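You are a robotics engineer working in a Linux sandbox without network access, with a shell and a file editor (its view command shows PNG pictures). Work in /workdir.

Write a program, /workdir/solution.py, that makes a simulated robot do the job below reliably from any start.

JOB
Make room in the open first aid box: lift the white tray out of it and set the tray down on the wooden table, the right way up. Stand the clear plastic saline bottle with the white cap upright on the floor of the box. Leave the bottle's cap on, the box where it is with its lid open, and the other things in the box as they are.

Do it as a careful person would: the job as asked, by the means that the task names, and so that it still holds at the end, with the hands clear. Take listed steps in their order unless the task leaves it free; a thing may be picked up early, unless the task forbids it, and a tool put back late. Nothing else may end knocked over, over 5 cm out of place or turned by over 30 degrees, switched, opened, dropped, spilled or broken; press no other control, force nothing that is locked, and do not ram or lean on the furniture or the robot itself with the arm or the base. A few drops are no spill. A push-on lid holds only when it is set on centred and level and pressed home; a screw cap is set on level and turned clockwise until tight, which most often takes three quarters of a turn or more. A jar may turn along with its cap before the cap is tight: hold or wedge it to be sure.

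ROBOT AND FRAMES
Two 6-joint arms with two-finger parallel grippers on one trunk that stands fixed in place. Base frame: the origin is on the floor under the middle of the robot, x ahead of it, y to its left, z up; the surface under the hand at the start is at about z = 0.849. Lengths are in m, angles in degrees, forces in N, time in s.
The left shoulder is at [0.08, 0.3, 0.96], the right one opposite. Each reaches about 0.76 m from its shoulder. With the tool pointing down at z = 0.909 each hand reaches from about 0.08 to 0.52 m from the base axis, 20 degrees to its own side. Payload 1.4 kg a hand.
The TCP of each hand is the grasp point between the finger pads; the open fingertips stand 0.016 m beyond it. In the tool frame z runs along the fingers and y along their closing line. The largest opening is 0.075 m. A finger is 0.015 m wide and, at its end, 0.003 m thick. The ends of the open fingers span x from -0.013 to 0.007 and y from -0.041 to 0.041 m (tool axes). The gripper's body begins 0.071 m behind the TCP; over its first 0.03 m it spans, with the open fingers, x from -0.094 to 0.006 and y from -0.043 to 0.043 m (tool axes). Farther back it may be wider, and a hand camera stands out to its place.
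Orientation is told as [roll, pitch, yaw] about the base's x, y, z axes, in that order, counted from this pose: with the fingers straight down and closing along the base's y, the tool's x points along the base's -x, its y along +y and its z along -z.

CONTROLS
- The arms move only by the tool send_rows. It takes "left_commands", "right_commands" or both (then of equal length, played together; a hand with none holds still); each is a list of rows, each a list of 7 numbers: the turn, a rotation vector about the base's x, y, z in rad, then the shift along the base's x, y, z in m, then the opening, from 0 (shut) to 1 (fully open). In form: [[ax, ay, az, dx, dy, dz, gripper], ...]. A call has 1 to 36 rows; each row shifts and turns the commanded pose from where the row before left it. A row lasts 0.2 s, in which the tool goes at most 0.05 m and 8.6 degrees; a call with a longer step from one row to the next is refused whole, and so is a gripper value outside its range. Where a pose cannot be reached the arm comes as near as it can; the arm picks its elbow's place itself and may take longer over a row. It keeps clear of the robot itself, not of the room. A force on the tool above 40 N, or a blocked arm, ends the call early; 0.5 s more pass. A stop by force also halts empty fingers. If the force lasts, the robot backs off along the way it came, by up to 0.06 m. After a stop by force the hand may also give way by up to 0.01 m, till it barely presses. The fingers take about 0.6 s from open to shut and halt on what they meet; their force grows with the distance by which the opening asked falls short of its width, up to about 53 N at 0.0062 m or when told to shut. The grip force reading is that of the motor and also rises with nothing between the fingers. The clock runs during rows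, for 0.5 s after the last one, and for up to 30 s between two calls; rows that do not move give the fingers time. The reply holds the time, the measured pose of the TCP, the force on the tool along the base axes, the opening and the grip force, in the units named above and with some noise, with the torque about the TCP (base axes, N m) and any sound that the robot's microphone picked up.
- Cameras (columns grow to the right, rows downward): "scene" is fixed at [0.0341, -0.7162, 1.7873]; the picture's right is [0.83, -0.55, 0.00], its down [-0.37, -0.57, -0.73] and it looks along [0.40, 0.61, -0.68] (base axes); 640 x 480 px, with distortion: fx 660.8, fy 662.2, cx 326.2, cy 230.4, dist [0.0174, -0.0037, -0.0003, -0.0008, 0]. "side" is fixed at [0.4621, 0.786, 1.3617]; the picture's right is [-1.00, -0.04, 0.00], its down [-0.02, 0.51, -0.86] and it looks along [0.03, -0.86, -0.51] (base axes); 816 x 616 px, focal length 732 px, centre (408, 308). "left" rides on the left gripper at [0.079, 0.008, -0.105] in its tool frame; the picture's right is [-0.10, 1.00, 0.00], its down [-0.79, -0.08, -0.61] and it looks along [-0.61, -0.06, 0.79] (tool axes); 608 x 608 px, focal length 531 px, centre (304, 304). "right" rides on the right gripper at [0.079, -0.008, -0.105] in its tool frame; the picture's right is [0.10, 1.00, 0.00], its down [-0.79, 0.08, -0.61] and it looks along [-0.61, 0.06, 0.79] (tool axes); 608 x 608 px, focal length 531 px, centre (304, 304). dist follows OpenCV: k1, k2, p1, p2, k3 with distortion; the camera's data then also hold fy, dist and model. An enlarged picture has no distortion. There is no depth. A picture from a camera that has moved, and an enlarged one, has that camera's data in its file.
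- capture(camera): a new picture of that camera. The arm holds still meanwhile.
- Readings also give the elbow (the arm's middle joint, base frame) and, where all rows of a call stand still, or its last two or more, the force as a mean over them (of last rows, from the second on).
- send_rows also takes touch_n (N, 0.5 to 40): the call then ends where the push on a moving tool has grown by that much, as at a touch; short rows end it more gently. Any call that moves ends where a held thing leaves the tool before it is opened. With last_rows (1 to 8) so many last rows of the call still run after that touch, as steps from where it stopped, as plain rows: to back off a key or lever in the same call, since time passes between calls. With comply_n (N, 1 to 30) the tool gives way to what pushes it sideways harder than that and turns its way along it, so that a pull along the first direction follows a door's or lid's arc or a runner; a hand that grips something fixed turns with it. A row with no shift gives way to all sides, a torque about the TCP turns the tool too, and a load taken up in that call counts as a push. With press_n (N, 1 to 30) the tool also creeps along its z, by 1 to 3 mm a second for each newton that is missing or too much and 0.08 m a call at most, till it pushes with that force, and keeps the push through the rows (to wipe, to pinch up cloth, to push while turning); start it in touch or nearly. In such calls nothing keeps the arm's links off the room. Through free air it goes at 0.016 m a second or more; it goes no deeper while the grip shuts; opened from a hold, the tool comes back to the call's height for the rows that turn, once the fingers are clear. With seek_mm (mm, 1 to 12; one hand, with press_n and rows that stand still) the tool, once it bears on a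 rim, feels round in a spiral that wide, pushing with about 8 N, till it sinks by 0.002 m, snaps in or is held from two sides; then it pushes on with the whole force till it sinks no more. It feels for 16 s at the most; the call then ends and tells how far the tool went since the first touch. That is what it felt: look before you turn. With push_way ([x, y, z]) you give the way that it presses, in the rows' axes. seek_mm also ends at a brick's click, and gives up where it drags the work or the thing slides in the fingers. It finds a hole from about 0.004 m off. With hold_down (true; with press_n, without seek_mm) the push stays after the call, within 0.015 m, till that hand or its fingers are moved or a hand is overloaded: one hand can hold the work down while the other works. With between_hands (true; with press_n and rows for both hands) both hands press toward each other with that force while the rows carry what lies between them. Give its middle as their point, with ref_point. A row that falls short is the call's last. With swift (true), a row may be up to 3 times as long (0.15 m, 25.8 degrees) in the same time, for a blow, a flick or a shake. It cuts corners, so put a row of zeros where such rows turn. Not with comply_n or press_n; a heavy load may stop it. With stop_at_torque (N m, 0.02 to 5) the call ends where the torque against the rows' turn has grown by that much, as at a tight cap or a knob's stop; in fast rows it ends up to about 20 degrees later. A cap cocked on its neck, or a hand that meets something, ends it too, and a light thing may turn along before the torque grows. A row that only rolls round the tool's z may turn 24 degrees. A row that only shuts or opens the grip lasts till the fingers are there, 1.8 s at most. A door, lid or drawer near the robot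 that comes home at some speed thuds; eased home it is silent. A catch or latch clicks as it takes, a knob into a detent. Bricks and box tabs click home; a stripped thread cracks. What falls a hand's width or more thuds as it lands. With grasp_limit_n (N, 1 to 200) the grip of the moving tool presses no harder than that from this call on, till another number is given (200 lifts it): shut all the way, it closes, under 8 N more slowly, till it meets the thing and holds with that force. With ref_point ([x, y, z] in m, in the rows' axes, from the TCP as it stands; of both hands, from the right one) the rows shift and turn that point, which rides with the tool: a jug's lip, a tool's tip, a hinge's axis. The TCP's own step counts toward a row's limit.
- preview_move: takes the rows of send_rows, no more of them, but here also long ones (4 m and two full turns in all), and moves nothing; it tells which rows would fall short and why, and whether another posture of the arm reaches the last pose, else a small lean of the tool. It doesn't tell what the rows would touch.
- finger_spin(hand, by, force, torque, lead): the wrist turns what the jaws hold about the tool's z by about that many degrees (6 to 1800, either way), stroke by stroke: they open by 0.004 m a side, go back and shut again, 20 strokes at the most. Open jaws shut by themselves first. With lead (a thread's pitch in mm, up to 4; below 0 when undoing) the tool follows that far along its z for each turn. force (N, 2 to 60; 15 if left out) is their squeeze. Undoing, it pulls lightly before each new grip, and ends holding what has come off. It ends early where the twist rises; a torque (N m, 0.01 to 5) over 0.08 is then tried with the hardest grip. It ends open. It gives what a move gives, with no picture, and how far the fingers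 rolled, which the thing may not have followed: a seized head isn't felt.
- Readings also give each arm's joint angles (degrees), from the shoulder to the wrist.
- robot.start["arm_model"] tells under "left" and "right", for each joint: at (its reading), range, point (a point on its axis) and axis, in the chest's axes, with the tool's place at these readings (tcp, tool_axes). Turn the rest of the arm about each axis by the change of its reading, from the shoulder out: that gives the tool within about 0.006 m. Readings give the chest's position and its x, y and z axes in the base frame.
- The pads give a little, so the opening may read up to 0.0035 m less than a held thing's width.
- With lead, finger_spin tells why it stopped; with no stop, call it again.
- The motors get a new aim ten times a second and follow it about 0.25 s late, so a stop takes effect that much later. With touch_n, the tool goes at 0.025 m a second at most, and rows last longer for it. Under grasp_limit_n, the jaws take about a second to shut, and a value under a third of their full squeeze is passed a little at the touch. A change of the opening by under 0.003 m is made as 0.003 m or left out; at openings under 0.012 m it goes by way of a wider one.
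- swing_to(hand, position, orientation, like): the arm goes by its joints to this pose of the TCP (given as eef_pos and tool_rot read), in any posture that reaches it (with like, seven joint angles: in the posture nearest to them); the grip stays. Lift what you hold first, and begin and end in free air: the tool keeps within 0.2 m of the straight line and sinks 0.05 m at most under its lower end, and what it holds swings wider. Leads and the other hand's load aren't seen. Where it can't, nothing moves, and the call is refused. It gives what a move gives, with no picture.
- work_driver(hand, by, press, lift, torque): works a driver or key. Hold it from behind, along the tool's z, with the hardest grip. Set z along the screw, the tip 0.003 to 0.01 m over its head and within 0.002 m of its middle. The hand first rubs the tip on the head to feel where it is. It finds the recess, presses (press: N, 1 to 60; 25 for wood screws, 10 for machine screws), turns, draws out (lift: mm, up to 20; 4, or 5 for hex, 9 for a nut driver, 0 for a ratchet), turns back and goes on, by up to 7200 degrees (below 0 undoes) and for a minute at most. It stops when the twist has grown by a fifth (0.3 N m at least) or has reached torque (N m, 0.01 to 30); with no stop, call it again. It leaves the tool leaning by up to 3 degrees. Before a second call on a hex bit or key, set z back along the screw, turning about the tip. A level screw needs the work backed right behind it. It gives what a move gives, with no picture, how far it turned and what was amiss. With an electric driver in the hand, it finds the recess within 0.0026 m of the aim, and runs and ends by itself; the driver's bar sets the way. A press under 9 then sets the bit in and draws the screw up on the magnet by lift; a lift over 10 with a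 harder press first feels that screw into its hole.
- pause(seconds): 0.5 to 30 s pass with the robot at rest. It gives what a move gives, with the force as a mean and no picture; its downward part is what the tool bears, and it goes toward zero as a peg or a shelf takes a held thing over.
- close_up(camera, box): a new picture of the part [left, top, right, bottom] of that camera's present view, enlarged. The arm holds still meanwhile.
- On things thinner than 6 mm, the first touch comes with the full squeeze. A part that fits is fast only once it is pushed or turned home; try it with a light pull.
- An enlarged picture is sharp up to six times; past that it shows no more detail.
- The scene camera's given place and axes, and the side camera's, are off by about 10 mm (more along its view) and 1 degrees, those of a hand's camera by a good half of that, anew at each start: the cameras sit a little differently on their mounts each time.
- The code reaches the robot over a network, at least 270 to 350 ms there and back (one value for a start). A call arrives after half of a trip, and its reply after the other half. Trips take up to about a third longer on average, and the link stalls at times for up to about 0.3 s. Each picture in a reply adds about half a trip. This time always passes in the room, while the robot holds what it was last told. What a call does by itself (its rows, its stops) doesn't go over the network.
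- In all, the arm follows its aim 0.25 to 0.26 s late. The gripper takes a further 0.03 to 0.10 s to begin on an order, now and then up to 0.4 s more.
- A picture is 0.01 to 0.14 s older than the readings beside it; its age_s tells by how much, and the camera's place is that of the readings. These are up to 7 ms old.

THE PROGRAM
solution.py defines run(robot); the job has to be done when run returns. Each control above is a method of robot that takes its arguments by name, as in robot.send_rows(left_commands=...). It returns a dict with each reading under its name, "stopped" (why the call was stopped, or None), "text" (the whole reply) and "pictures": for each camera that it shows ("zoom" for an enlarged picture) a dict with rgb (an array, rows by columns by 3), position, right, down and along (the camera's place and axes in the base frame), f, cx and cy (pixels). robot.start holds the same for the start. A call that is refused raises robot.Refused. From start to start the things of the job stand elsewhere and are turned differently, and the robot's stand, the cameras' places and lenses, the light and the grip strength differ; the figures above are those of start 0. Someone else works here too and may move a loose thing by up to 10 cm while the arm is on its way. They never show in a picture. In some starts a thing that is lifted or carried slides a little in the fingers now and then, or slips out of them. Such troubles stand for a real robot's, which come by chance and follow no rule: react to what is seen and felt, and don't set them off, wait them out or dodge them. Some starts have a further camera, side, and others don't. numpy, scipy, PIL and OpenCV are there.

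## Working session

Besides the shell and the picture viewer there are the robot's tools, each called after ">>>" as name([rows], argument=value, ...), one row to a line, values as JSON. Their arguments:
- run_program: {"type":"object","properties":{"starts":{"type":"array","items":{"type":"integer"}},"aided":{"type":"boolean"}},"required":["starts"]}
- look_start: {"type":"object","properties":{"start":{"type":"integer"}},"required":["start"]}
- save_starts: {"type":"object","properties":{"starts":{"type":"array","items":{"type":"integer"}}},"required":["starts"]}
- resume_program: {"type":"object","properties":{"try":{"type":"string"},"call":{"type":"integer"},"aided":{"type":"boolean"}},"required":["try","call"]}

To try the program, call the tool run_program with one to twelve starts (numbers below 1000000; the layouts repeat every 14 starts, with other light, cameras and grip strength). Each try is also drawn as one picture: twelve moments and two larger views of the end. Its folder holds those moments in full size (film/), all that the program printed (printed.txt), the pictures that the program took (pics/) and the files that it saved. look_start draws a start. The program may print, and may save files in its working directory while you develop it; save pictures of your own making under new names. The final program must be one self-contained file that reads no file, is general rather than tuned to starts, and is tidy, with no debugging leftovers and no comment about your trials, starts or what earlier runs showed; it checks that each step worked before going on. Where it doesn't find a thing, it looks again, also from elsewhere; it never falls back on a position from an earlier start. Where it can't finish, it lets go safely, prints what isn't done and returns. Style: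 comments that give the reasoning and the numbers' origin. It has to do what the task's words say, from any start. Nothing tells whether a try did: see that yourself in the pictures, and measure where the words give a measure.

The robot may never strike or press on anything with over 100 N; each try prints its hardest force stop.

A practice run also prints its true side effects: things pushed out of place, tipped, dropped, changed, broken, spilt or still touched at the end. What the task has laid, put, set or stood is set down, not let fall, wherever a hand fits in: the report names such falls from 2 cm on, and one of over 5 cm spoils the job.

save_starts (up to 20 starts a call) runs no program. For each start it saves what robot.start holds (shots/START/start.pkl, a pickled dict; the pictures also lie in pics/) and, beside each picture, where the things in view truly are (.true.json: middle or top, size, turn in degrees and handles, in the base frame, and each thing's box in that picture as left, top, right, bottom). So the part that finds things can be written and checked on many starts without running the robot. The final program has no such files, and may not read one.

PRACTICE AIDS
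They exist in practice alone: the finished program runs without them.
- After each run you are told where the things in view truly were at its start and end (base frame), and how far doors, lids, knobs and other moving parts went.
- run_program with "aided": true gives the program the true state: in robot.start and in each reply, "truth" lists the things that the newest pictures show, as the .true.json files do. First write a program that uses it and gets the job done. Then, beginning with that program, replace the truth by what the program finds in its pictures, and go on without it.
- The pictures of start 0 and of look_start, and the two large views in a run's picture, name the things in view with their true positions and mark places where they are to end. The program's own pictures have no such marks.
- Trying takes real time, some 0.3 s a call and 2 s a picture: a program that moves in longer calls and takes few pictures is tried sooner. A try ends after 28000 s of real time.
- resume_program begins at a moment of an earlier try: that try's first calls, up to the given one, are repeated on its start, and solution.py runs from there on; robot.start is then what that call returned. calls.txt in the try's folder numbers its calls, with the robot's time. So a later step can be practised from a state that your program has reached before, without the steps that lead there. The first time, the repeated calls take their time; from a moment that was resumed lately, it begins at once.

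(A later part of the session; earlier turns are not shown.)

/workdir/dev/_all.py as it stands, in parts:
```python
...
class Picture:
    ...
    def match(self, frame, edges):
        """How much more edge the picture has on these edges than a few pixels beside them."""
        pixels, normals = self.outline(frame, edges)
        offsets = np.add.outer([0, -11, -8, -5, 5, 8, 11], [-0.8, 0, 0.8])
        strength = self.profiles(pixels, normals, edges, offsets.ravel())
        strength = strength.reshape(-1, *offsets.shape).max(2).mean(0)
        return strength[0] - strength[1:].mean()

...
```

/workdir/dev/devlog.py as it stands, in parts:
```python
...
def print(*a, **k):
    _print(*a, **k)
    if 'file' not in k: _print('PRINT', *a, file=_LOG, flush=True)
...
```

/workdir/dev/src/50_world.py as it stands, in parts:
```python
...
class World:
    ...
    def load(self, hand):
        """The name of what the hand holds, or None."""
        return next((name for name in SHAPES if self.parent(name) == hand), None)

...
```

>>> run_program(starts=[2,4,7,8,12,13], aided=true)

```text
start 2: the program ran to its end; ended at 1094 s after 305 calls; force stops 0; side effects: saline bottle tipped; saline bottle was dropped, not set down; picture: runs/010_start2/film.png
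truly, at the start (base frame, m): white tray middle [0.482, 0.227, 0.961], turned -89.0 degrees; wooden table top [0.728, -0.092, 0.854], turned -89.0 degrees; clear saline bottle middle [0.408, -0.022, 0.923], turned 164.0 degrees; balm jar lid middle [0.449, 0.176, 0.904], turned -69.0 degrees; green balm jar middle [0.449, 0.176, 0.882], turned -69.0 degrees; first aid box middle [0.486, 0.162, 0.917], turned -89.0 degrees; dark green carton middle [0.511, 0.184, 0.888], turned -88.0 degrees; light blue carton middle [0.508, 0.14, 0.89], turned -88.0 degrees; clear saline bottle cap middle [0.408, -0.022, 0.986], turned 164.0 degrees; white tape cover middle [0.643, -0.074, 0.867], turned -69.0 degrees; tape spool middle [0.643, -0.074, 0.867], turned -69.0 degrees; gauze packet middle [0.722, -0.19, 0.859]; red carrying handle middle [0.64, 0.165, 1.019], turned to 0.0 degrees (shut 0.0, open 90.0); first aid box lid middle [0.639, 0.165, 1.046], turned to 115.0 degrees (shut 0.0, open 115.0); bandage roll middle [0.737, -0.098, 0.866]; red latch middle [0.645, 0.165, 1.136], turned to -20.0 degrees (shut 0.0, open 80.0)
truly, at the end (base frame, m): white tray middle [0.486, 0.415, 0.869], turned -174.0 degrees; wooden table top [0.728, -0.092, 0.854], turned -89.0 degrees; clear saline bottle middle [0.481, 0.211, 0.028], turned -106.0 degrees; balm jar lid middle [0.456, 0.128, 0.904], turned -64.0 degrees; first aid box middle [0.494, 0.117, 0.917], turned -84.0 degrees; green balm jar middle [0.456, 0.128, 0.882], turned -64.0 degrees; dark green carton middle [0.516, 0.141, 0.888], turned -83.0 degrees; light blue carton middle [0.517, 0.097, 0.89], turned -83.0 degrees; first aid box lid middle [0.645, 0.133, 1.046], turned to 115.0 degrees (shut 0.0,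 open 115.0); red latch middle [0.651, 0.133, 1.136], turned to -20.0 degrees (shut 0.0, open 80.0); red carrying handle middle [0.647, 0.132, 1.019], turned to 0.2 degrees (shut 0.0, open 90.0)
truly, parts that move: red carrying handle turns from 0 (shut) to 90 (open) degrees: 0 at the start, 0 to 0.2 on the way, 0.2 at the end; first aid box lid turns from 0 (shut) to 115 (open) degrees: 115 at the start, 115 to 115 on the way, 115 at the end; red latch turns from 0 (shut) to 80 (open) degrees: -20 at the start, -20 to -20 on the way, -20 at the end
touch 0.006 13.1 [-6.7 10.6  5. ] 0.6
Trouble: something is in the left hand's way.
Trouble: the tray is nowhere to be seen.
Trouble: the tray is nowhere to be seen.
Trouble: the tray is nowhere to be seen.
Trouble: the tray is nowhere to be seen.
Trouble: the tray is nowhere to be seen.
Trouble: the tray is nowhere to be seen.
Not done: the tray has not been seen standing on the table.
Not done: the bottle has not been seen standing in the box.
calls 305 real 1897s cpu 551s

start 4: the program ran to its end; ended at 340 s after 163 calls; force stops 0; side effects: none; picture: runs/010_start4/film.png
truly, at the start (base frame, m): white tray middle [0.544, 0.188, 0.956], turned -83.0 degrees; wooden table top [0.736, -0.245, 0.849], turned -83.0 degrees; clear saline bottle middle [0.508, -0.185, 0.918], turned -155.0 degrees; clear saline bottle cap middle [0.508, -0.185, 0.981], turned -155.0 degrees; white tape cover middle [0.649, -0.236, 0.862], turned -63.0 degrees; tape spool middle [0.649, -0.236, 0.862], turned -63.0 degrees; green balm jar middle [0.516, 0.135, 0.877], turned -63.0 degrees; balm jar lid middle [0.516, 0.135, 0.899], turned -63.0 degrees; first aid box middle [0.554, 0.124, 0.912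], turned -83.0 degrees; dark green carton middle [0.577, 0.149, 0.883], turned -82.0 degrees; light blue carton middle [0.578, 0.104, 0.885], turned -82.0 degrees; gauze packet middle [0.739, -0.344, 0.854]; bandage roll middle [0.746, -0.25, 0.861]; short bandage roll middle [0.787, -0.212, 0.861]; white tape cover middle [0.777, -0.172, 0.862], turned -133.0 degrees; tape spool middle [0.777, -0.172, 0.862], turned -133.0 degrees
truly, at the end (base frame, m): white tray middle [0.45, -0.097, 0.864], turned -160.0 degrees; wooden table top [0.736, -0.245, 0.849], turned -83.0 degrees; clear saline bottle middle [0.544, 0.196, 0.921], turned -119.0 degrees; clear saline bottle cap middle [0.544, 0.196, 0.984], turned -119.0 degrees; balm jar lid middle [0.516, 0.135, 0.899], turned -63.0 degrees; green balm jar middle [0.516, 0.135, 0.877], turned -63.0 degrees; first aid box middle [0.554, 0.124, 0.912], turned -83.0 degrees; dark green carton middle [0.577, 0.149, 0.883], turned -82.0 degrees; light blue carton middle [0.578, 0.104, 0.885], turned -82.0 degrees
truly, parts that move: first aid box lid turns from 0 (shut) to 115 (open) degrees: 115 at the start, 115 to 115 on the way, 115 at the end; red latch turns from 0 (shut) to 80 (open) degrees: -20 at the start, -20 to -20 on the way, -20 at the end; red carrying handle turns from 0 (shut) to 90 (open) degrees: 0 at the start, 0 to 0.1 on the way, 0.1 at the end
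touch 0.006 5.5 [ 2.4  0.4 -0.2] 0.0
touch 0.006 4.0 [ 2.4 -1.6 -1.3] 0.8
Done: the tray is on the table and the bottle stands in the box.
calls 164 real 397s cpu 62s

start 7: the program ran to its end; ended at 337 s after 164 calls; force stops 0; side effects: saline bottle tipped; saline bottle was dropped, not set down; picture: runs/010_start7/film.png
truly, at the start (base frame, m): white tray middle [0.533, 0.134, 0.956], turned -96.0 degrees; wooden table top [0.636, -0.234, 0.848], turned -96.0 degrees; clear saline bottle middle [0.395, -0.231, 0.917], turned -64.0 degrees; white tape cover middle [0.554, -0.206, 0.862], turned -76.0 degrees; tape spool middle [0.554, -0.206, 0.862], turned -76.0 degrees; gauze packet middle [0.618, -0.331, 0.853]; bandage roll middle [0.645, -0.241, 0.86]; clear saline bottle cap middle [0.395, -0.231, 0.981], turned -64.0 degrees; short bandage roll middle [0.693, -0.213, 0.861]; white tape cover middle [0.693, -0.172, 0.862], turned -146.0 degrees; tape spool middle [0.693, -0.172, 0.862], turned -146.0 degrees; green balm jar middle [0.495, 0.088, 0.876], turned -76.0 degrees; balm jar lid middle [0.495, 0.088, 0.898], turned -76.0 degrees; bandage roll middle [0.746, -0.372, 0.86]; dark green carton middle [0.557, 0.088, 0.882], turned -95.0 degrees; first aid box middle [0.53, 0.069, 0.911], turned -96.0 degrees
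truly, at the end (base frame, m): white tray middle [0.424, -0.402, 0.864], turned -90.0 degrees; wooden table top [0.636, -0.234, 0.848], turned -96.0 degrees; clear saline bottle middle [0.447, -0.304, 0.872], turned 54.0 degrees; clear saline bottle cap middle [0.498, -0.341, 0.872], turned 54.0 degrees; balm jar lid middle [0.496, 0.088, 0.898], turned -76.0 degrees; white tape cover middle [0.554, -0.206, 0.862], turned -76.0 degrees; tape spool middle [0.554, -0.206, 0.862], turned -76.0 degrees; green balm jar middle [0.496, 0.088, 0.876], turned -76.0 degrees; first aid box middle [0.531, 0.07, 0.911], turned -96.0 degrees; dark green carton middle [0.558, 0.089, 0.882], turned -95.0 degrees; gauze packet middle [0.618, -0.331, 0.853]; light blue carton middle [0.55, 0.045, 0.884], turned -95.0 degrees
truly, parts that move: red latch turns from 0 (shut) to 80 (open) degrees: -20 at the start, -20 to -20 on the way, -20 at the end; first aid box lid turns from 0 (shut) to 115 (open) degrees: 115 at the start, 115 to 115 on the way, 115 at the end; red carrying handle turns from 0 (shut) to 90 (open) degrees: 0 at the start, 0 to 0.1 on the way, 0.1 at the end
touch 0.006 8.5 [ 3.4 -1.5 -0.9] 0.4
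Trouble: stopped in row 15 (left hand): the held thing left the tool; the commanded pose is now the measured one.
Trouble: no grip and place go together.
Trouble: no grip and place go together.
Trouble: no grip and place go together.
Trouble: no grip and place go together.
Trouble: no grip and place go together.
Trouble: no grip and place go together.
Not done: the bottle has not been seen standing in the box.
calls 165 real 405s cpu 75s

start 8: the program ran to its end; ended at 280 s after 130 calls; force stops 0; side effects: none; picture: runs/010_start8/film.png
truly, at the start (base frame, m): white tray middle [0.54, 0.203, 0.951], turned -95.0 degrees; wooden table top [0.646, -0.188, 0.844], turned -95.0 degrees; clear saline bottle middle [0.441, -0.221, 0.912], turned 86.0 degrees; clear saline bottle cap middle [0.441, -0.221, 0.976], turned 86.0 degrees; balm jar lid middle [0.502, 0.156, 0.893], turned -75.0 degrees; green balm jar middle [0.502, 0.156, 0.871], turned -75.0 degrees; first aid box middle [0.537, 0.138, 0.906], turned -95.0 degrees; white tape cover middle [0.563, -0.162, 0.857], turned -75.0 degrees; tape spool middle [0.563, -0.162, 0.857], turned -75.0 degrees; dark green carton middle [0.564, 0.158, 0.877], turned -94.0 degrees; light blue carton middle [0.556, 0.114, 0.879], turned -94.0 degrees; gauze packet middle [0.629, -0.286, 0.848]; bandage roll middle [0.654, -0.195, 0.856]; short bandage roll middle [0.702, -0.167, 0.856]; white tape cover middle [0.701, -0.126, 0.857], turned -145.0 degrees; tape spool middle [0.701, -0.126, 0.857], turned -145.0 degrees
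truly, at the end (base frame, m): white tray middle [0.418, -0.081, 0.859], turned -110.0 degrees; wooden table top [0.646, -0.188, 0.844], turned -95.0 degrees; clear saline bottle middle [0.535, 0.212, 0.915], turned 129.0 degrees; clear saline bottle cap middle [0.535, 0.212, 0.979], turned 129.0 degrees; balm jar lid middle [0.502, 0.156, 0.893], turned -75.0 degrees; green balm jar middle [0.502, 0.156, 0.871], turned -75.0 degrees; first aid box middle [0.537, 0.138, 0.906], turned -95.0 degrees; dark green carton middle [0.564, 0.158, 0.877], turned -94.0 degrees; white tape cover middle [0.563, -0.162, 0.857], turned -75.0 degrees; tape spool middle [0.563, -0.162, 0.857], turned -75.0 degrees; light blue carton middle [0.557, 0.114, 0.879], turned -94.0 degrees; gauze packet middle [0.629, -0.286, 0.848]
truly, parts that move: first aid box lid turns from 0 (shut) to 115 (open) degrees: 115 at the start, 115 to 115 on the way, 115 at the end; red carrying handle turns from 0 (shut) to 90 (open) degrees: 0 at the start, 0 to 0.2 on the way, 0.2 at the end; red latch turns from 0 (shut) to 80 (open) degrees: -20 at the start, -20 to -20 on the way, -20 at the end
touch 0.006 8.1 [ 1.2 -0.4  1. ] 0.8
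touch 0.006 4.3 [ 1.5 -2.3 -1.5] 0.9
Done: the tray is on the table and the bottle stands in the box.
calls 131 real 360s cpu 62s

start 12: the program ran to its end; ended at 543 s after 228 calls; force stops 0; side effects: none; picture: runs/010_start12/film.png
truly, at the start (base frame, m): white tray middle [0.502, 0.095, 0.948], turned -96.0 degrees; wooden table top [0.715, -0.252, 0.84], turned -96.0 degrees; clear saline bottle middle [0.435, -0.258, 0.909], turned 173.0 degrees; clear saline bottle cap middle [0.435, -0.258, 0.973], turned 173.0 degrees; balm jar lid middle [0.464, 0.048, 0.89], turned -76.0 degrees; green balm jar middle [0.464, 0.048, 0.868], turned -76.0 degrees; dark green carton middle [0.526, 0.049, 0.874], turned -95.0 degrees; first aid box middle [0.499, 0.03, 0.903], turned -96.0 degrees; light blue carton middle [0.518, 0.005, 0.876], turned -95.0 degrees; white tape cover middle [0.632, -0.224, 0.854], turned -76.0 degrees; tape spool middle [0.632, -0.224, 0.854], turned -76.0 degrees; red carrying handle middle [0.652, 0.014, 1.005], turned to 0.0 degrees (shut 0.0, open 90.0); gauze packet middle [0.697, -0.349, 0.845]; first aid box lid middle [0.651, 0.015, 1.033], turned to 115.0 degrees (shut 0.0, open 115.0); bandage roll middle [0.723, -0.259, 0.853]
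truly, at the end (base frame, m): white tray middle [0.646, 0.264, 0.856], turned -130.0 degrees; wooden table top [0.715, -0.252, 0.84], turned -96.0 degrees; clear saline bottle middle [0.502, 0.107, 0.912], turned -174.0 degrees; clear saline bottle cap middle [0.502, 0.107, 0.976], turned -174.0 degrees; balm jar lid middle [0.464, 0.048, 0.89], turned -76.0 degrees; green balm jar middle [0.464, 0.048, 0.868], turned -76.0 degrees; first aid box middle [0.499, 0.03, 0.903], turned -96.0 degrees; dark green carton middle [0.526, 0.049, 0.874], turned -95.0 degrees
truly, parts that move: red carrying handle turns from 0 (shut) to 90 (open) degrees: 0 at the start, 0 to 0.2 on the way, 0.2 at the end; first aid box lid turns from 0 (shut) to 115 (open) degrees: 115 at the start, 115 to 115 on the way, 115 at the end; red latch turns from 0 (shut) to 80 (open) degrees: -20 at the start, -20 to -20 on the way, -20 at the end
Trouble: the left arm has no free way.
touch 0.006 5.3 [4.2 3.1 0.5] 0.9
Trouble: stopped in row 8 (right hand): the held thing left the tool; the commanded pose is now the measured one.
Trouble: the right arm can't reach.
touch 0.006 4.0 [ 7.1  4.4 -1.4] 1.7
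Done: the tray is on the table and the bottle stands in the box.
calls 229 real 639s cpu 129s

start 13: the program ran to its end; ended at 300 s after 141 calls; force stops 0; side effects: none; picture: runs/010_start13/film.png
truly, at the start (base frame, m): white tray middle [0.574, 0.209, 0.96], turned -95.0 degrees; wooden table top [0.672, -0.258, 0.852], turned -95.0 degrees; clear saline bottle middle [0.359, -0.054, 0.921], turned -29.0 degrees; green balm jar middle [0.536, 0.163, 0.88], turned -75.0 degrees; white tape cover middle [0.589, -0.231, 0.866], turned -75.0 degrees; tape spool middle [0.589, -0.231, 0.866], turned -75.0 degrees; first aid box middle [0.571, 0.145, 0.915], turned -95.0 degrees; dark green carton middle [0.598, 0.164, 0.886], turned -94.0 degrees; light blue carton middle [0.59, 0.12, 0.888], turned -94.0 degrees; gauze packet middle [0.654, -0.355, 0.857]; clear saline bottle cap middle [0.359, -0.054, 0.985], turned -29.0 degrees; bandage roll middle [0.68, -0.265, 0.864]; short bandage roll middle [0.728, -0.237, 0.865]; white tape cover middle [0.727, -0.195, 0.866], turned -145.0 degrees; tape spool middle [0.727, -0.195, 0.866], turned -145.0 degrees; red carrying handle middle [0.724, 0.13, 1.017], turned to 0.0 degrees (shut 0.0, open 90.0)
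truly, at the end (base frame, m): white tray middle [0.495, -0.129, 0.868], turned -170.0 degrees; wooden table top [0.672, -0.258, 0.852], turned -95.0 degrees; clear saline bottle middle [0.571, 0.217, 0.924], turned 11.0 degrees; first aid box top [0.568, 0.146, 0.855], turned -96.0 degrees; clear saline bottle cap middle [0.571, 0.217, 0.988], turned 11.0 degrees; balm jar lid middle [0.536, 0.163, 0.902], turned -76.0 degrees; green balm jar middle [0.536, 0.163, 0.88], turned -76.0 degrees; first aid box middle [0.571, 0.146, 0.915], turned -96.0 degrees; white tape cover middle [0.589, -0.231, 0.866], turned -75.0 degrees; tape spool middle [0.589, -0.231, 0.866], turned -75.0 degrees; dark green carton middle [0.598, 0.164, 0.886], turned -95.0 degrees; light blue carton middle [0.59, 0.121, 0.888], turned -95.0 degrees
truly, parts that move: red carrying handle turns from 0 (shut) to 90 (open) degrees: 0 at the start, 0 to 0.2 on the way, 0.2 at the end; first aid box lid turns from 0 (shut) to 115 (open) degrees: 115 at the start, 115 to 115 on the way, 115 at the end; red latch turns from 0 (shut) to 80 (open) degrees: -20 at the start, -20 to -20 on the way, -20 at the end
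touch 0.006 8.6 [5.6 3.3 3.1] 1.1
touch 0.006 5.8 [ 4.7 -5.3 -0.2] 1.3
Done: the tray is on the table and the bottle stands in the box.
calls 142 real 364s cpu 52s
```

```bash
cd /workdir/runs; sed -n '/PRINT touch/,/nowhere/p' 010_start2/log.txt | grep -v "close_up\|capture" | cut -c1-200 | head -90
```

```text
PRINT touch 0.006 13.1 [-6.7 10.6  5. ] 0.6
[85] send_rows fingers<put_down<step<run left n=4 t=230.7 F=[-1.8, -0.7, 5.1] gap=0.0221 gf=0.3 
[86] send_rows rise left n=17 t=234.2 F=[1.3, -0.5, -0.9] gap=0.0221 gf=0.1 
     miss [ -2.3   2.1  -0.4   1.3  -7.2 -24.6] q [ -22.   21.   70.   87.   60. -108.] lead [-1.  -1.5 -7.5  5.3 -2.1 -1.5] at [ 432.7  398.6 1023.3]
[87] send_rows rise left n=4 t=235.6 F=[3.6, 0.7, 2.0] gap=0.0221 gf=0.1 
     miss [ -0.8   2.2   0.1  -0.5  -1.4 -21.3] q [ -22.   21.   71.   86.   60. -107.] lead [-1.  -2.  -9.8  7.1 -2.6 -1.9] at [ 432.4  397.1 1022.1]
[88] send_rows rise right n=11 t=238.7 F=[-1.1, -3.2, -3.1] gap=0.075 gf=0.0 
     miss [ 0.6  1.3  0.6 -4.   1.6 -5.7] q [ -1. -33.  82.  80.  87.  -1.] lead [-0.1  1.9 -7.4  1.8  0.1  0.3] at [ 241.9 -296.1 1204.7]
   route [0. 0.] [0. 0.] 0.0s
[89] send_rows travel left n=22 t=244.0 F=[0.5, -2.2, 2.4] gap=0.0221 gf=0.1 
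     miss [ -4.3  -2.8  -3.8 -18.   -2.1 -16.1] q [-13. -57. 126.  55.  73.  -6.] lead [ 12.7   5.8 -14.2   6.1  14.6   4.6] at [ 241.   297.7 1079.9]
   route [0. 0.] [0. 0.] 0.0s
[90] send_rows travel right n=6 t=246.1 F=[0.0, 0.6, 2.9] gap=0.075 gf=0.0 
     miss [ 0.1 -0.2  0.2 -0.9  0.7  8.6] q [ -0. -49. 118.  56.  90.  -0.] lead [-0.2 -0.2 -3.9 -0.1  0.1  0.2] at [ 258.2 -299.4 1104.7]
   sight#49 scene box@table False q=0.24 rel [ 0. -0. -0.  0.  0.  0.] now [486.6 159.6 855.2] yaw 0.6 tilt 0.1
   sight#50 side box@table True q=0.33 rel [ -0.1  -0.1   5.1   7.  -38.4   0.3] now [493.8 121.6 855.3] yaw 5.6 tilt 0.2
   sight#51 scene tray@table True q=0.50 rel [ 0.   0.1 -0.5 -0.3 -0.   0.5] now [491.3 412.3 855.1] yaw -84.3 tilt 0.0
   sight#52 scene bottle@table True q=0.48 rel [ 0.   0.  -0.1 -0.   0.  -0. ] now [409.5 -23.5 854.9] yaw -0.7 tilt 0.1
   sight#53 side bottle@table True q=0.62 rel [ 0.   0.   0.   0.1 -0.  -0. ] now [409.5 -23.5 854.9] yaw -0.7 tilt 0.1
   route [0. 0.] [0. 0.] 0.0s
[99] send_rows travel left n=32 t=261.0 F=[-2.6, 3.5, -1.6] gap=0.0221 gf=0.0 
     miss [  7.   -6.    0.6  -1.9 -49.6  -7.6] q [ 40.  33.  59.  86. 124. -90.] lead [-0.1 -2.9 -7.9  4.9 -0.3 -7.5] at [ 462.   128.3 1044.5]
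[100] send_rows fingers<view_with<view<survey_floor left n=4 t=262.9 F=[-2.0, 2.0, -1.9] gap=0.075 gf=0.1 
   sight#54 left box@table True q=0.63 rel [ 0.1 -0.2 -0.3  1.7 -0.6  0.4] now [494.  121.  855.3] yaw 5.6 tilt 0.2
   route [0. 0.] [0. 0.] 0.0s
[102] send_rows travel left n=7 t=266.4 F=[-1.2, 1.6, -1.3] gap=0.075 gf=0.1 
     miss [  2.9  -2.8  -0.5  -3.1 -15.2  -6.6] q [  47.   35.   54.   79.  117. -100.] lead [ -0.4  -2.2 -10.2   6.2  -2.3  -6.2] at [ 461.5   37.3 1044.7]
   sight#55 left box@table True q=0.59 rel [-0.  -0.1 -0.1  1.3 -1.4  0.4] now [493.9 120.4 855.4] yaw 5.7 tilt 0.2
   route [0. 0.] [0. 0.] 0.0s
[104] send_rows travel left n=34 t=275.2 F=[0.8, -0.5, 0.8] gap=0.075 gf=0.1 
     miss [ -0.   -5.5  -6.2 -21.5   0.5  -2.3] q [-14. -59. 125.  55.  73. -10.] lead [ 13.8   5.8 -13.6   5.4  16.1   4.8] at [ 237.5  300.3 1093.7]
PLAN bottle places=10 ('left', 40, array([ -0. ,   0. , 131.7]), 'box', array([-12.,  74.,   3.]), 0, 0.145) 0.2s errors [-0.  -1.2  0.1 -1.  -1.2  1.5] [-1.1  0.5 -0.2  1.5 -0.9 -0.4]
[105] send_rows fingers<pick<step<run left n=4 t=278.3 F=[0.2, -0.6, -0.5] gap=0.0511 gf=0.0 
   route [0. 0.] [0. 0.] 0.0s
[106] send_rows travel left n=20 t=283.2 F=[-2.2, 3.3, -1.7] gap=0.0511 gf=0.1 
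     miss [  5.3  -1.8  -2.7 -26.8 -43.7 -27.4] q [ 45.  32.  58.  61.  69. -36.] lead [  1.7   1.  -13.    8.4   3.7  -1.3] at [ 383.3  -67.9 1019.4]
   sight#56 left bottle@table True q=0.37 rel [-0.1 -0.3  0.2  1.8 -0.1  1.7] now [410.1 -24.5 855. ] yaw -0.4 tilt 0.1
[108] send_rows straight left n=10 t=287.2 F=[2.9, -3.2, 1.2] gap=0.0511 gf=0.1 
     miss [  2.1  -0.6  -1.4  -7.8 -14.6 -12.2] q [ 39.  30.  58.  62.  65. -38.] lead [  1.1  -0.5 -13.1   8.5   3.5  -0.6] at [ 402.6  -38.9 1034.4]
[109] send_rows straight left n=5 t=289.0 F=[2.6, -1.6, -0.1] gap=0.0511 gf=0.0 
     miss [ 0.3 -0.5 -0.6 -2.9 -3.8 -0.4] q [ 37.  28.  58.  63.  63. -39.] lead [  1.2   0.  -13.3   8.5   3.7  -0.5] at [ 407.5  -28.1 1046.3]
[110] send_rows straight left n=3 t=290.6 F=[1.5, -1.2, 0.4] gap=0.0511 gf=0.0 
     miss [ 0.3 -0.2 -0.2 -1.1 -1.4 -1.2] q [ 37.  28.  58.  63.  63. -39.] lead [  1.1   0.  -13.5   8.6   3.5  -0.4] at [ 409.3  -25.8 1045.5]
[111] send_rows straight left n=6 t=292.7 F=[2.5, -1.6, 1.8] gap=0.0511 gf=0.0 
     miss [-0.2 -0.1 -0.   5.2 -3.6  3.3] q [ 36.  28.  65.  57.  62. -39.] lead [ 1.2 -1.7 -9.3  6.4  3.7 -0.3] at [ 415.6  -27.9 1020. ]
[112] send_rows straight left n=3 t=294.2 F=[-0.7, -0.6, -0.9] gap=0.0511 gf=0.0 
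     miss [ 0.3  0.4 -0.1  2.6 -2.4 -4.1] q [ 36.  28.  67.  56.  62. -39.] lead [ 1.2 -2.5 -9.   6.4  3.7 -0.3] at [ 413.   -26.7 1012.6]
[113] send_rows straight left n=3 t=295.7 F=[8.9, -5.1, 4.3] gap=0.0511 gf=0.0 
     miss [-0.2  0.1 -0.1  0.7 -1.   0.3] q [ 36.  27.  68.  55.  62. -39.] lead [ 1.2 -2.4 -9.   6.5  4.  -0.2] at [ 411.1  -25.3 1016.9]
   sight#57 left bottle@table True q=0.43 rel [-0.1  0.1  0.  -0.3 -0.4  0.7] now [410.3 -24.5 855. ] yaw -0.4 tilt 0.1
[115] send_rows straight left n=6 t=298.9 F=[2.0, -0.8, 1.8] gap=0.0511 gf=0.0 
     miss [-0.3 -0.3  0.   4.  -3.   6.8] q [ 36.  27.  73.  49.  62. -38.] lead [ 1.3 -3.2 -6.5  5.1  4.2 -0.2] at [414.5 -27.4 993.5]
[116] send_rows straight left n=4 t=300.6 F=[3.3, -2.4, 1.3] gap=0.0511 gf=0.1 
     miss [-0.   0.1  0.   2.4 -1.9 -2.1] q [ 36.  27.  75.  48.  62. -38.] lead [ 1.3 -3.7 -6.6  5.6  4.3 -0.3] at [413.  -26.2 984.6]
[117] send_rows straight left n=3 t=302.0 F=[4.3, -2.7, 1.1] gap=0.0511 gf=0.0 
     miss [-0.   0.1 -0.   2.2 -1.6 -1.4] q [ 36.  26.  75.  48.  62. -39.] lead [ 1.3 -4.2 -6.1  5.6  4.4 -0.3] at [412.7 -26.  985.3]
[118] send_rows straight left n=3 t=303.5 F=[4.4, -2.9, 0.8] gap=0.0511 gf=0.0 
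     miss [-0.1 -0.  -0.   1.1 -0.9 -0. ] q [ 36.  26.  76.  48.  62. -39.] lead [ 1.4 -4.3 -5.9  5.5  4.5 -0.3] at [411.7 -25.2 986.7]
   sight#58 left bottle@table True q=0.46 rel [-0.1  0.   0.3  0.8  0.5  1.1] now [410.7 -24.5 854.8] yaw -0.4 tilt 0.1
[120] send_rows fingers<pick<step<run left n=4 t=307.9 F=[-2.9, 1.2, 0.3] gap=0.0276 gf=17.5 
[121] send_rows straight left n=14 t=311.6 F=[3.4, -1.3, -2.1] gap=0.0276 gf=18.1 
     miss [ 0.7  0.4  0.3 -9.9  8.9 -5.8] q [ 37.  25.  65.  61.  63. -39.] lead [  1.3  -0.3 -13.5   7.5   3.7  -0.4] at [ 400.2  -15.9 1039.3]
[122] send_rows straight left n=5 t=313.5 F=[2.2, -0.7, 0.3] gap=0.0276 gf=17.2 
     miss [-0.2 -0.1  0.2 -4.7  5.4  3.2] q [ 36.  26.  61.  62.  62. -39.] lead [  1.6   0.8 -14.1   7.4   3.6  -0.5] at [ 405.4  -19.3 1048.3]
   sight#59 left bottle@left True q=0.44 rel [ 0.1  0.8  0.1 -2.8  0.8  0.8] now [403.4 -18.8 918.7] yaw -0.1 tilt 0.9 tcp [ -0.1  -0.8 129.5] lean 40
   sight#60 scene bottle@left True q=0.40 rel [-0.1 -1.  -0.2  2.8 -2.4 -1. ] now [406.4 -21.  917.4] yaw -0.3 tilt 0.2 tcp [  0.2   0.2 129.9] lean 40
   sight#61 side bottle@left True q=0.56 rel [ 0.   0.   0.  -0.4  1.1 -0.6] now [406.1 -20.1 917. ] yaw -0.3 tilt 0.2 tcp [  0.3  -0.2 130. ] lean 40
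   route [-10. -12.] [0. 0.] 0.1s
[126] send_rows travel left n=36 t=325.1 F=[1.3, -0.6, -1.3] gap=0.0276 gf=17.3 
     miss [ -3.3  -3.1   0.1 -18.5   5.1  -0.7] q [13.  7. 71. 59. 88.  1.] lead [  2.5   8.4 -26.7  14.8   6.8  -0.9] at [ 457.2  198.2 1131.6]
   sight#62 left box@table True q=0.49 rel [-0.   0.5 -0.4 -5.  -1.7 -1.9] now [495.2 119.4 854.1] yaw 5.7 tilt 0.3
   sight#63 left bottle@left True q=0.45 rel [ 0.   0.1  0.  -0.4  0.4  0.3] now [ 467.1  191.  1003.3] yaw 68.3 tilt 5.1 tcp [  0.4  -0.3 129.8] lean 40
   sight#64 scene bottle@left True q=0.52 rel [ 0.  -0.   0.1 -0.4  1.9  0.6] now [ 465.4  191.6 1004.4] yaw 68.3 tilt 5.0 tcp [  0.4  -0.9 129.7] lean 40
   sight#65 side bottle@left True q=0.59 rel [-0.1 -0.  -0.1 -0.7 -0.4  1. ] now [ 465.5  190.9 1004.8] yaw 68.2 tilt 5.2 tcp [  0.5  -0.9 129.6] lean 40
   sight#66 scene box@table True q=0.59 rel [-0.   0.  -0.2 -0.3 -2.5 -0.4] now [495.4 116.7 853.7] yaw 5.3 tilt 0.3
   sight#67 side box@table True q=0.57 rel [ 0.1 -0.   0.1 -1.  -5.4 -0.2] now [495.  111.3 853.7] yaw 5.4 tilt 0.3
[134] send_rows straight left n=6 t=334.1 F=[-4.5, 2.8, -6.1] gap=0.0276 gf=17.1 
     miss [-1.4 -1.1  0.  -7.8  1.3 -6.9] q [16. 12. 65. 62. 90.  1.] lead [  2.8  11.7 -32.3  18.5   7.   -1.1] at [ 468.9  185.5 1123.9]
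[135] send_rows straight left n=4 t=335.9 F=[-4.1, 1.6, -5.4] gap=0.0276 gf=16.9 
     miss [-0.5 -0.5  0.4 -6.4  2.  -8.2] q [16. 13. 63. 63. 91.  1.] lead [  2.8  14.1 -37.1  21.2   6.8  -1.7] at [ 470.4  186.3 1122.6]
[136] send_rows straight left n=4 t=338.1 F=[-2.9, 3.2, -5.3] gap=0.0276 gf=17.5 
     miss [ 0.3 -0.  -0.1 -6.2  1.8 -7.6] q [16. 14. 61. 65. 91.  0.] lead [  2.7  15.7 -40.5  22.7   6.5  -1.5] at [ 470.5  186.  1123.1]
[137] send_rows straight left n=4 t=340.0 F=[4.5, -0.5, 3.5] gap=0.0276 gf=17.5 
     miss [ 0.3  0.  -0.2 -5.3  0.8 -6.3] q [16. 15. 60. 65. 91.  0.] lead [  2.4  17.2 -43.5  24.1   6.2  -1.3] at [ 471.5  185.  1124.5]
[138] send_rows straight left n=11 t=343.2 F=[2.5, -1.0, 0.3] gap=0.0276 gf=17.6 
     miss [-0.4 -0.7  0.1 20.7 -6.2 26.2] q [16. 17. 65. 58. 91.  1.] lead [  2.3   8.8 -27.1  15.9   6.2  -1.4] at [ 497.5  178.  1097. ]
PRINT Trouble: something is in the left hand's way.
[139] send_rows rise left n=7 t=346.0 F=[6.2, -1.8, 2.7] gap=0.0276 gf=17.3 
     miss [  0.1   1.1  -0.2 -30.5   8.1 -50.2] q [16. 11. 69. 60. 90.  1.] lead [  2.4  35.9 -83.8  44.6   6.5  -1.2] at [ 467.1  186.2 1106.6]
   sight#68 scene box@table True q=0.58 rel [-0.1  0.  -0.2  0.9  1.8  0.1] now [495.7 112.8 854. ] yaw 5.2 tilt 0.3
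```

```bash
cd /workdir/runs; sed -n '/PLAN tray places=7/,/PRINT touch/p' 010_start2/log.txt | grep "send_rows\|miss\|PLAN" | tail -22| cut -c1-190; python3 - <<'EOF'
import pickle,glob,collections,re
C=collections.Counter(); ex={}
for d in sorted(glob.glob('/workdir/runs/010_*')):
  for f in sorted(glob.glob(d+'/c[0-9]*.pkl')):
    n,kw,r=pickle.load(open(f,'rb'))
    if n!='send_rows': continue
    for l in r['text'].split('\n'):
        if re.match(r'(left_|right_|time|chest)',l): continue
        k=re.sub(r'[-\d.]+','#',l)[:150]; C[k]+=1; ex.setdefault(k,[]).append((f[14:],l[:400]))
for k,v in C.items(): print(v,ex[k][0], [e[0] for e in ex[k][1:4]])
print(pickle.load(open('/workdir/runs/010_start2/c086.pkl','rb'))[2].keys())
EOF
```

```text
[54] send_rows straight left n=15 t=163.8 F=[-4.7, 3.0, -2.7] gap=0.0021 gf=23.6 
     miss [ 0.1 -0.2 -0.3  0.   2.5  1.9] q [20. 30. 54. 73. 99. 18.] lead [ 0.5 -0.8 -0.8  0.1  0.4  0.6] at [ 483.5  162.4 1036.6]
[58] send_rows travel left n=36 t=176.0 F=[3.4, 0.7, 0.4] gap=0.0021 gf=23.8 
[59] send_rows travel left n=11 t=179.0 F=[-1.1, 0.9, 0.1] gap=0.0021 gf=24.4 
     miss [ 2.3 -1.7 -0.2  2.4  0.2 -4.1] q [ -21.   23.   87.   74.   67. -113.] lead [-0.6  1.  -3.2  3.5 -1.1 -0.9] at [420.8 406.6 935.2]
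[69] send_rows straight left n=6 t=189.4 F=[-3.2, -2.0, -1.2] gap=0.0021 gf=24.2 
     miss [ 0.9 -0.4  0.1  0.6 -0.  -0.9] q [ -22.   24.   84.   77.   65. -114.] lead [-0.8  1.1 -4.1  4.4 -1.7 -1.3] at [419.3 406.  938.3]
[70] send_rows straight left n=10 t=192.3 F=[0.3, -0.8, 0.0] gap=0.0021 gf=23.5 
     miss [ 0.3  0.1  0.2  1.4  0.5 -0.3] q [ -22.   27.   91.   68.   65. -114.] lead [-0.9  0.7 -2.5  3.3 -1.8 -1.5] at [420.1 406.6 890.8]
[74] send_rows straight left n=17 t=203.2 F=[0.7, 1.2, -2.2] gap=0.0021 gf=24.2 
     miss [ 1.   1.1  0.1 -3.6  5.3 -2.2] q [ -7.  19.  89.  70.  66. -91.] lead [-0.1 -0.7 -3.5  3.1 -2.4 -0.5] at [427.5 315.2 949.9]
[75] send_rows straight left n=4 t=204.9 F=[0.4, 2.2, -2.4] gap=0.0021 gf=23.7 
     miss [ 0.7  0.3  0.2 -1.3  2.7 -0.1] q [ -6.  19.  89.  70.  66. -90.] lead [-0.1 -0.7 -3.4  2.5 -3.2 -0.7] at [429.9 312.7 952. ]
[76] send_rows straight left n=3 t=206.4 F=[2.7, 2.8, -0.3] gap=0.0021 gf=24.2 
     miss [ 0.6 -0.1  0.3  0.7  2.   2. ] q [ -6.  19.  89.  69.  66. -90.] lead [-0.2 -0.6 -2.6  2.2 -3.6 -1.1] at [431.9 311.9 952.1]
[77] send_rows straight left n=12 t=209.7 F=[0.5, 1.8, 0.8] gap=0.0021 gf=23.8 
     miss [-0.1 -0.9  0.2  2.2 -0.9  3.8] q [ -6.  18.  92.  65.  65. -90.] lead [-0.3  0.2 -1.9  2.6 -3.2 -1.5] at [433.3 309.  938. ]
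[78] send_rows fingers<settle<put_down<step left n=4 t=211.3 F=[0.8, 1.2, 1.1] gap=0.0023 gf=7.6 
[79] send_rows settle left n=36 t=219.4 F=[0.6, -0.8, 8.5] gap=0.0023 gf=7.9 
[80] send_rows settle left n=1 t=220.5 F=[-0.3, 0.9, 9.2] gap=0.0023 gf=7.6 
     miss [ -2.1  -2.   -0.1   6.1 -10.   13.1] q [ -22.   27.   93.   63.   62. -108.] lead [-1.   2.  -1.3  1.3 -0.5 -1.6] at [429.7 405.8 881.5]
[81] send_rows fingers<settle<put_down<step left n=4 t=222.2 F=[1.8, -0.4, 8.3] gap=0.0021 gf=21.5 
6 ('010_start12/c001.pkl', 'left hand out of reach, approached as far as the arm can: row 11 (row 11: joint 4 at its end (1 is at the shoulder); short by 0.008 m and 0.0 degrees)') ['010_start13/c001.pkl', '010_start2/c001.pkl', '010_start2/c086.pkl']
293 ('010_start12/c001.pkl', "left joints allow a turn about the tool's z of: [120.0, -120.0]") ['010_start12/c003.pkl', '010_start12/c014.pkl', '010_start12/c016.pkl']
160 ('010_start12/c002.pkl', "right joints allow a turn about the tool's z of: [110.0, -110.0]") ['010_start12/c004.pkl', '010_start12/c020.pkl', '010_start12/c023.pkl']
1 ('010_start12/c122.pkl', 'stopped in row 8 (right hand): the held thing left the tool; the commanded pose is now the measured one') []
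3 ('010_start13/c002.pkl', 'right hand out of reach, approached as far as the arm can: row 11 (row 11: joint 4 at its end (1 is at the shoulder); short by 0.011 m and 1.0 degrees)') ['010_start2/c002.pkl', '010_start4/c002.pkl']
1 ('010_start2/c303.pkl', 'heard: thud, thud') []
1 ('010_start7/c104.pkl', 'heard: thud') []
1 ('010_start7/c104.pkl', 'stopped in row 15 (left hand): the held thing left the tool; the commanded pose is now the measured one') []
dict_keys(['stopped', 'text', 'time', 'left_eef_pos', 'left_tool_rot', 'left_wrist_force', 'left_moment', 'left_finger_gap', 'left_gripper_force', 'left_joint angles', 'left_elbow', 'left hand out of reach, approached as far as the arm can', 'right_eef_pos', 'right_tool_rot', 'right_wrist_force', 'right_moment', 'right_finger_gap', 'right_gripper_force', 'right_joint angles', 'right_elbow', "left joints allow a turn about the tool's z of", 'chest position', 'chest axes', 'truth', 'pictures'])
```

```bash
cd /workdir/runs; sed -n '/^\[54\]/,/PRINT touch/p' 010_start2/log.txt | grep "sight\|adopt" | grep -v "box@\|bottle@" | cut -c1-200; for d in 010_start{4,7,8,12,13}; do echo $d; grep "adopt \[\|PRINT" $d/log.txt | cut -c1-170 | tail -n +4 | head -20; done
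```

```text
   sight#26 left tray@left True q=0.42 rel [-2.2  0.9 -0.5  3.2  0.2  1.9] now [ 484.9  223.4 1009.5] yaw 0.2 tilt 2.1 tcp [ -2.1 -61.7  25.5] lean 26
   sight#27 scene tray@left True q=0.45 rel [-1.2 -0.8  0.2 -1.8 -1.6 -0.1] now [ 484.   221.1 1010.3] yaw 0.3 tilt 3.0 tcp [ -1.4 -61.5  24.9] lean 25
   sight#28 side tray@left True q=0.46 rel [-0.4 -0.3 -0.3  0.3  1.5 -0.1] now [ 484.1  221.7 1010.4] yaw 0.1 tilt 3.4 tcp [ -1.4 -61.6  24.8] lean 25
   sight#29 left tray@left True q=0.36 rel [-0.1  0.4  0.5 -1.  -0.2  0.8] now [483.9 406.4 913.2] yaw -89.8 tilt 3.2 tcp [ -1.3 -61.5  24. ] lean 25
   sight#30 scene tray@left True q=0.54 rel [ 0.5  1.7 -0.2 -3.5 -2.5  1.2] now [485.5 409.9 913.8] yaw -90.3 tilt 4.8 tcp [ -1.1 -61.3  24. ] lean 26
   sight#35 left tray@left True q=0.33 rel [-0.   0.1  0.1 -0.3 -0.1  0.3] now [481.5 405.8 867. ] yaw -89.8 tilt 0.3 tcp [ -1.  -61.3  23.6] lean 26
   adopt...
   sight#36 left tray@left True q=0.32 rel [-0.6  9.3  0.5 -0.9 -1.3 10.3] now [481.3 406.9 867.8] yaw -89.4 tilt 0.8 tcp [ -0.5 -61.2  22.9] lean 26
   sight#37 left tray@left True q=0.33 rel [ 0.1 -1.5  1.2 -0.1  0.9  3.7] now [481.1 407.  868. ] yaw -89.6 tilt 0.8 tcp [ -0.4 -61.   22.7] lean 26
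   sight#38 scene tray@left True q=0.40 rel [-1.7 -0.2 -1.1  1.4 -2.9  0.3] now [474.8 423.  875.8] yaw 148.5 tilt 91.5 tcp [-13.2 -56.3  12.5] lean 117
   sight#39 left tray@left True q=0.33 rel [ 0.3 -5.6  1.7 -0.2  1.7  1.7] now [481. 407. 868.] yaw -89.6 tilt 0.8 tcp [ -0.4 -61.   22.6] lean 26
   sight#40 left tray@left True q=0.32 rel [-0.1  2.9  0.8 -0.3 -0.   6.2] now [481.2 407.  867.9] yaw -89.5 tilt 0.8 tcp [ -0.5 -61.1  22.7] lean 26
   sight#41 scene tray@left True q=0.54 rel [-0.3  0.1 -2.6  1.3 -1.1 -1.9] now [479.1 379.1 872.4] yaw -108.0 tilt 72.2 tcp [ 14.9 -59.1  29.2] lean -47
   sight#42 left tray@left False q=0.11 rel [ 0. -0. -0.  0.  0.  0.] now [479.1 379.1 872.4] yaw -108.0 tilt 72.2 tcp [ 14.9 -59.1  29.2] lean -47
   adopt ['left', 'scene', 'side'] tray True [0.54, 0.53, 0.53, 0.52, 0.52, 0.52] 4.5s ('left', array([474.8, 423. , 875.8]), 91)
   adopt...
   sight#43 left tray@left True q=0.30 rel [ 1.3 -6.4  4.6 -5.2  6.3  4.8] now [491.  409.3 859.7] yaw -83.7 tilt 0.5 tcp [ -3.2 -61.   22.4] lean 27
   sight#44 left tray@left False q=0.13 rel [0. 0. 0. 0. 0. 0.] now [483.9 403.2 855.3] yaw -89.7 tilt 10.9 tcp [ -7.7 -54.9  23.4] lean 38
   sight#45 left tray@left True q=0.39 rel [ -2.2   8.    3.9 -12.4   4.2  -8.2] now [490.6 411.7 860.1] yaw -83.9 tilt 0.6 tcp [ -0.5 -60.8  22.1] lean 27
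   sight#46 left tray@left False q=0.22 rel [-0.  0.  0. -0. -0.  0.] now [488.  398.1 858.1] yaw -87.0 tilt 10.0 tcp [-14.5 -56.4  24.5] lean 37
   sight#47 left tray@left True q=0.39 rel [ 1.  -1.5  3.3 -6.5  5.   7.2] now [490.7 411.6 860. ] yaw -83.8 tilt 0.7 tcp [ -0.7 -60.9  22.3] lean 27
   sight#48 left tray@left True q=0.23 rel [-2.4 -7.9  5.2  1.3  4.3  7.4] now [492.3 395.2 862.8] yaw -81.6 tilt 6.1 tcp [-21.5 -59.8  18.1] lean 33
   adopt ['left', 'scene', 'side'] tray True [0.61, 0.58, 0.56, 0.54, 0.54, 0.53] 4.9s ('left', array([490.6, 411.7, 860.1]), 1)
010_start4
PRINT touch 0.006 5.5 [ 2.4  0.4 -0.2] 0.0
PRINT touch 0.006 4.0 [ 2.4 -1.6 -1.3] 0.8
PRINT Done: the tray is on the table and the bottle stands in the box.
PRINT calls 164 real 397s cpu 62s
010_start7
   adopt ['right', 'scene', 'side'] tray True [0.72, 0.71, 0.66, 0.65, 0.61, 0.58] 7.0s ('right', array([ 418.4, -406.5,  857.1]), 0)
PRINT touch 0.006 8.5 [ 3.4 -1.5 -0.9] 0.4
PRINT Trouble: stopped in row 15 (left hand): the held thing left the tool; the commanded pose is now the measured one.
   adopt ['right', 'scene', 'side'] bottle True [0.52, 0.52, 0.5, 0.5, 0.49, 0.49] 7.9s ('table', array([ 384.1, -266.1,  881.3]), 90)
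PRINT Trouble: no grip and place go together.
PRINT Trouble: no grip and place go together.
PRINT Trouble: no grip and place go together.
PRINT Trouble: no grip and place go together.
PRINT Trouble: no grip and place go together.
PRINT Trouble: no grip and place go together.
PRINT Not done: the bottle has not been seen standing in the box.
PRINT calls 165 real 405s cpu 75s
010_start8
PRINT touch 0.006 8.1 [ 1.2 -0.4  1. ] 0.8
   adopt ['left', 'scene', 'side'] bottle False [0.6, 0.59, 0.57, 0.57, 0.53, 0.52] 6.0s False
   adopt ['left', 'scene', 'side'] bottle False [0.74, 0.54, 0.52, 0.51, 0.5, 0.48] 5.5s False
PRINT touch 0.006 4.3 [ 1.5 -2.3 -1.5] 0.9
PRINT Done: the tray is on the table and the bottle stands in the box.
PRINT calls 131 real 360s cpu 62s
010_start12
PRINT Trouble: the left arm has no free way.
   adopt ['left', 'scene', 'side'] tray True [0.65, 0.64, 0.63, 0.51, 0.51, 0.5] 5.8s ('left', array([644.5, 266. , 923.7]), 1)
   adopt ['left', 'scene', 'side'] tray True [0.66, 0.65, 0.59, 0.59, 0.58, 0.56] 5.7s ('left', array([646.6, 265.1, 879.2]), 0)
PRINT touch 0.006 5.3 [4.2 3.1 0.5] 0.9
PRINT Trouble: stopped in row 8 (right hand): the held thing left the tool; the commanded pose is now the measured one.
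   adopt ['right', 'scene', 'side'] bottle True [0.59, 0.59, 0.59, 0.59, 0.59, 0.59] 9.3s ('table', array([ 444.2, -255.4,  839.7]), 0)
   adopt ['right', 'scene', 'side'] bottle True [0.65, 0.63, 0.63, 0.6, 0.59, 0.59] 5.8s ('right', array([ 607.3,  156.2, 1020.6]), 112)
PRINT Trouble: the right arm can't reach.
   adopt ['right', 'scene', 'side'] bottle True [0.65, 0.65, 0.63, 0.63, 0.63, 0.63] 8.0s ('right', array([510. , 108.8, 929.1]), 0)
   adopt ['right', 'scene', 'side'] bottle False [0.64, 0.62, 0.61, 0.59, 0.45, 0.45] 5.6s False
   adopt ['right', 'scene', 'side'] bottle False [0.67, 0.66, 0.63, 0.55, 0.55, 0.44] 4.7s False
PRINT touch 0.006 4.0 [ 7.1  4.4 -1.4] 1.7
PRINT Done: the tray is on the table and the bottle stands in the box.
PRINT calls 229 real 639s cpu 129s
010_start13
PRINT touch 0.006 8.6 [5.6 3.3 3.1] 1.1
   adopt ['left', 'scene', 'side'] bottle False [0.64, 0.64, 0.63, 0.57, 0.57, 0.56] 5.1s False
PRINT touch 0.006 5.8 [ 4.7 -5.3 -0.2] 1.3
PRINT Done: the tray is on the table and the bottle stands in the box.
PRINT calls 142 real 364s cpu 52s
```

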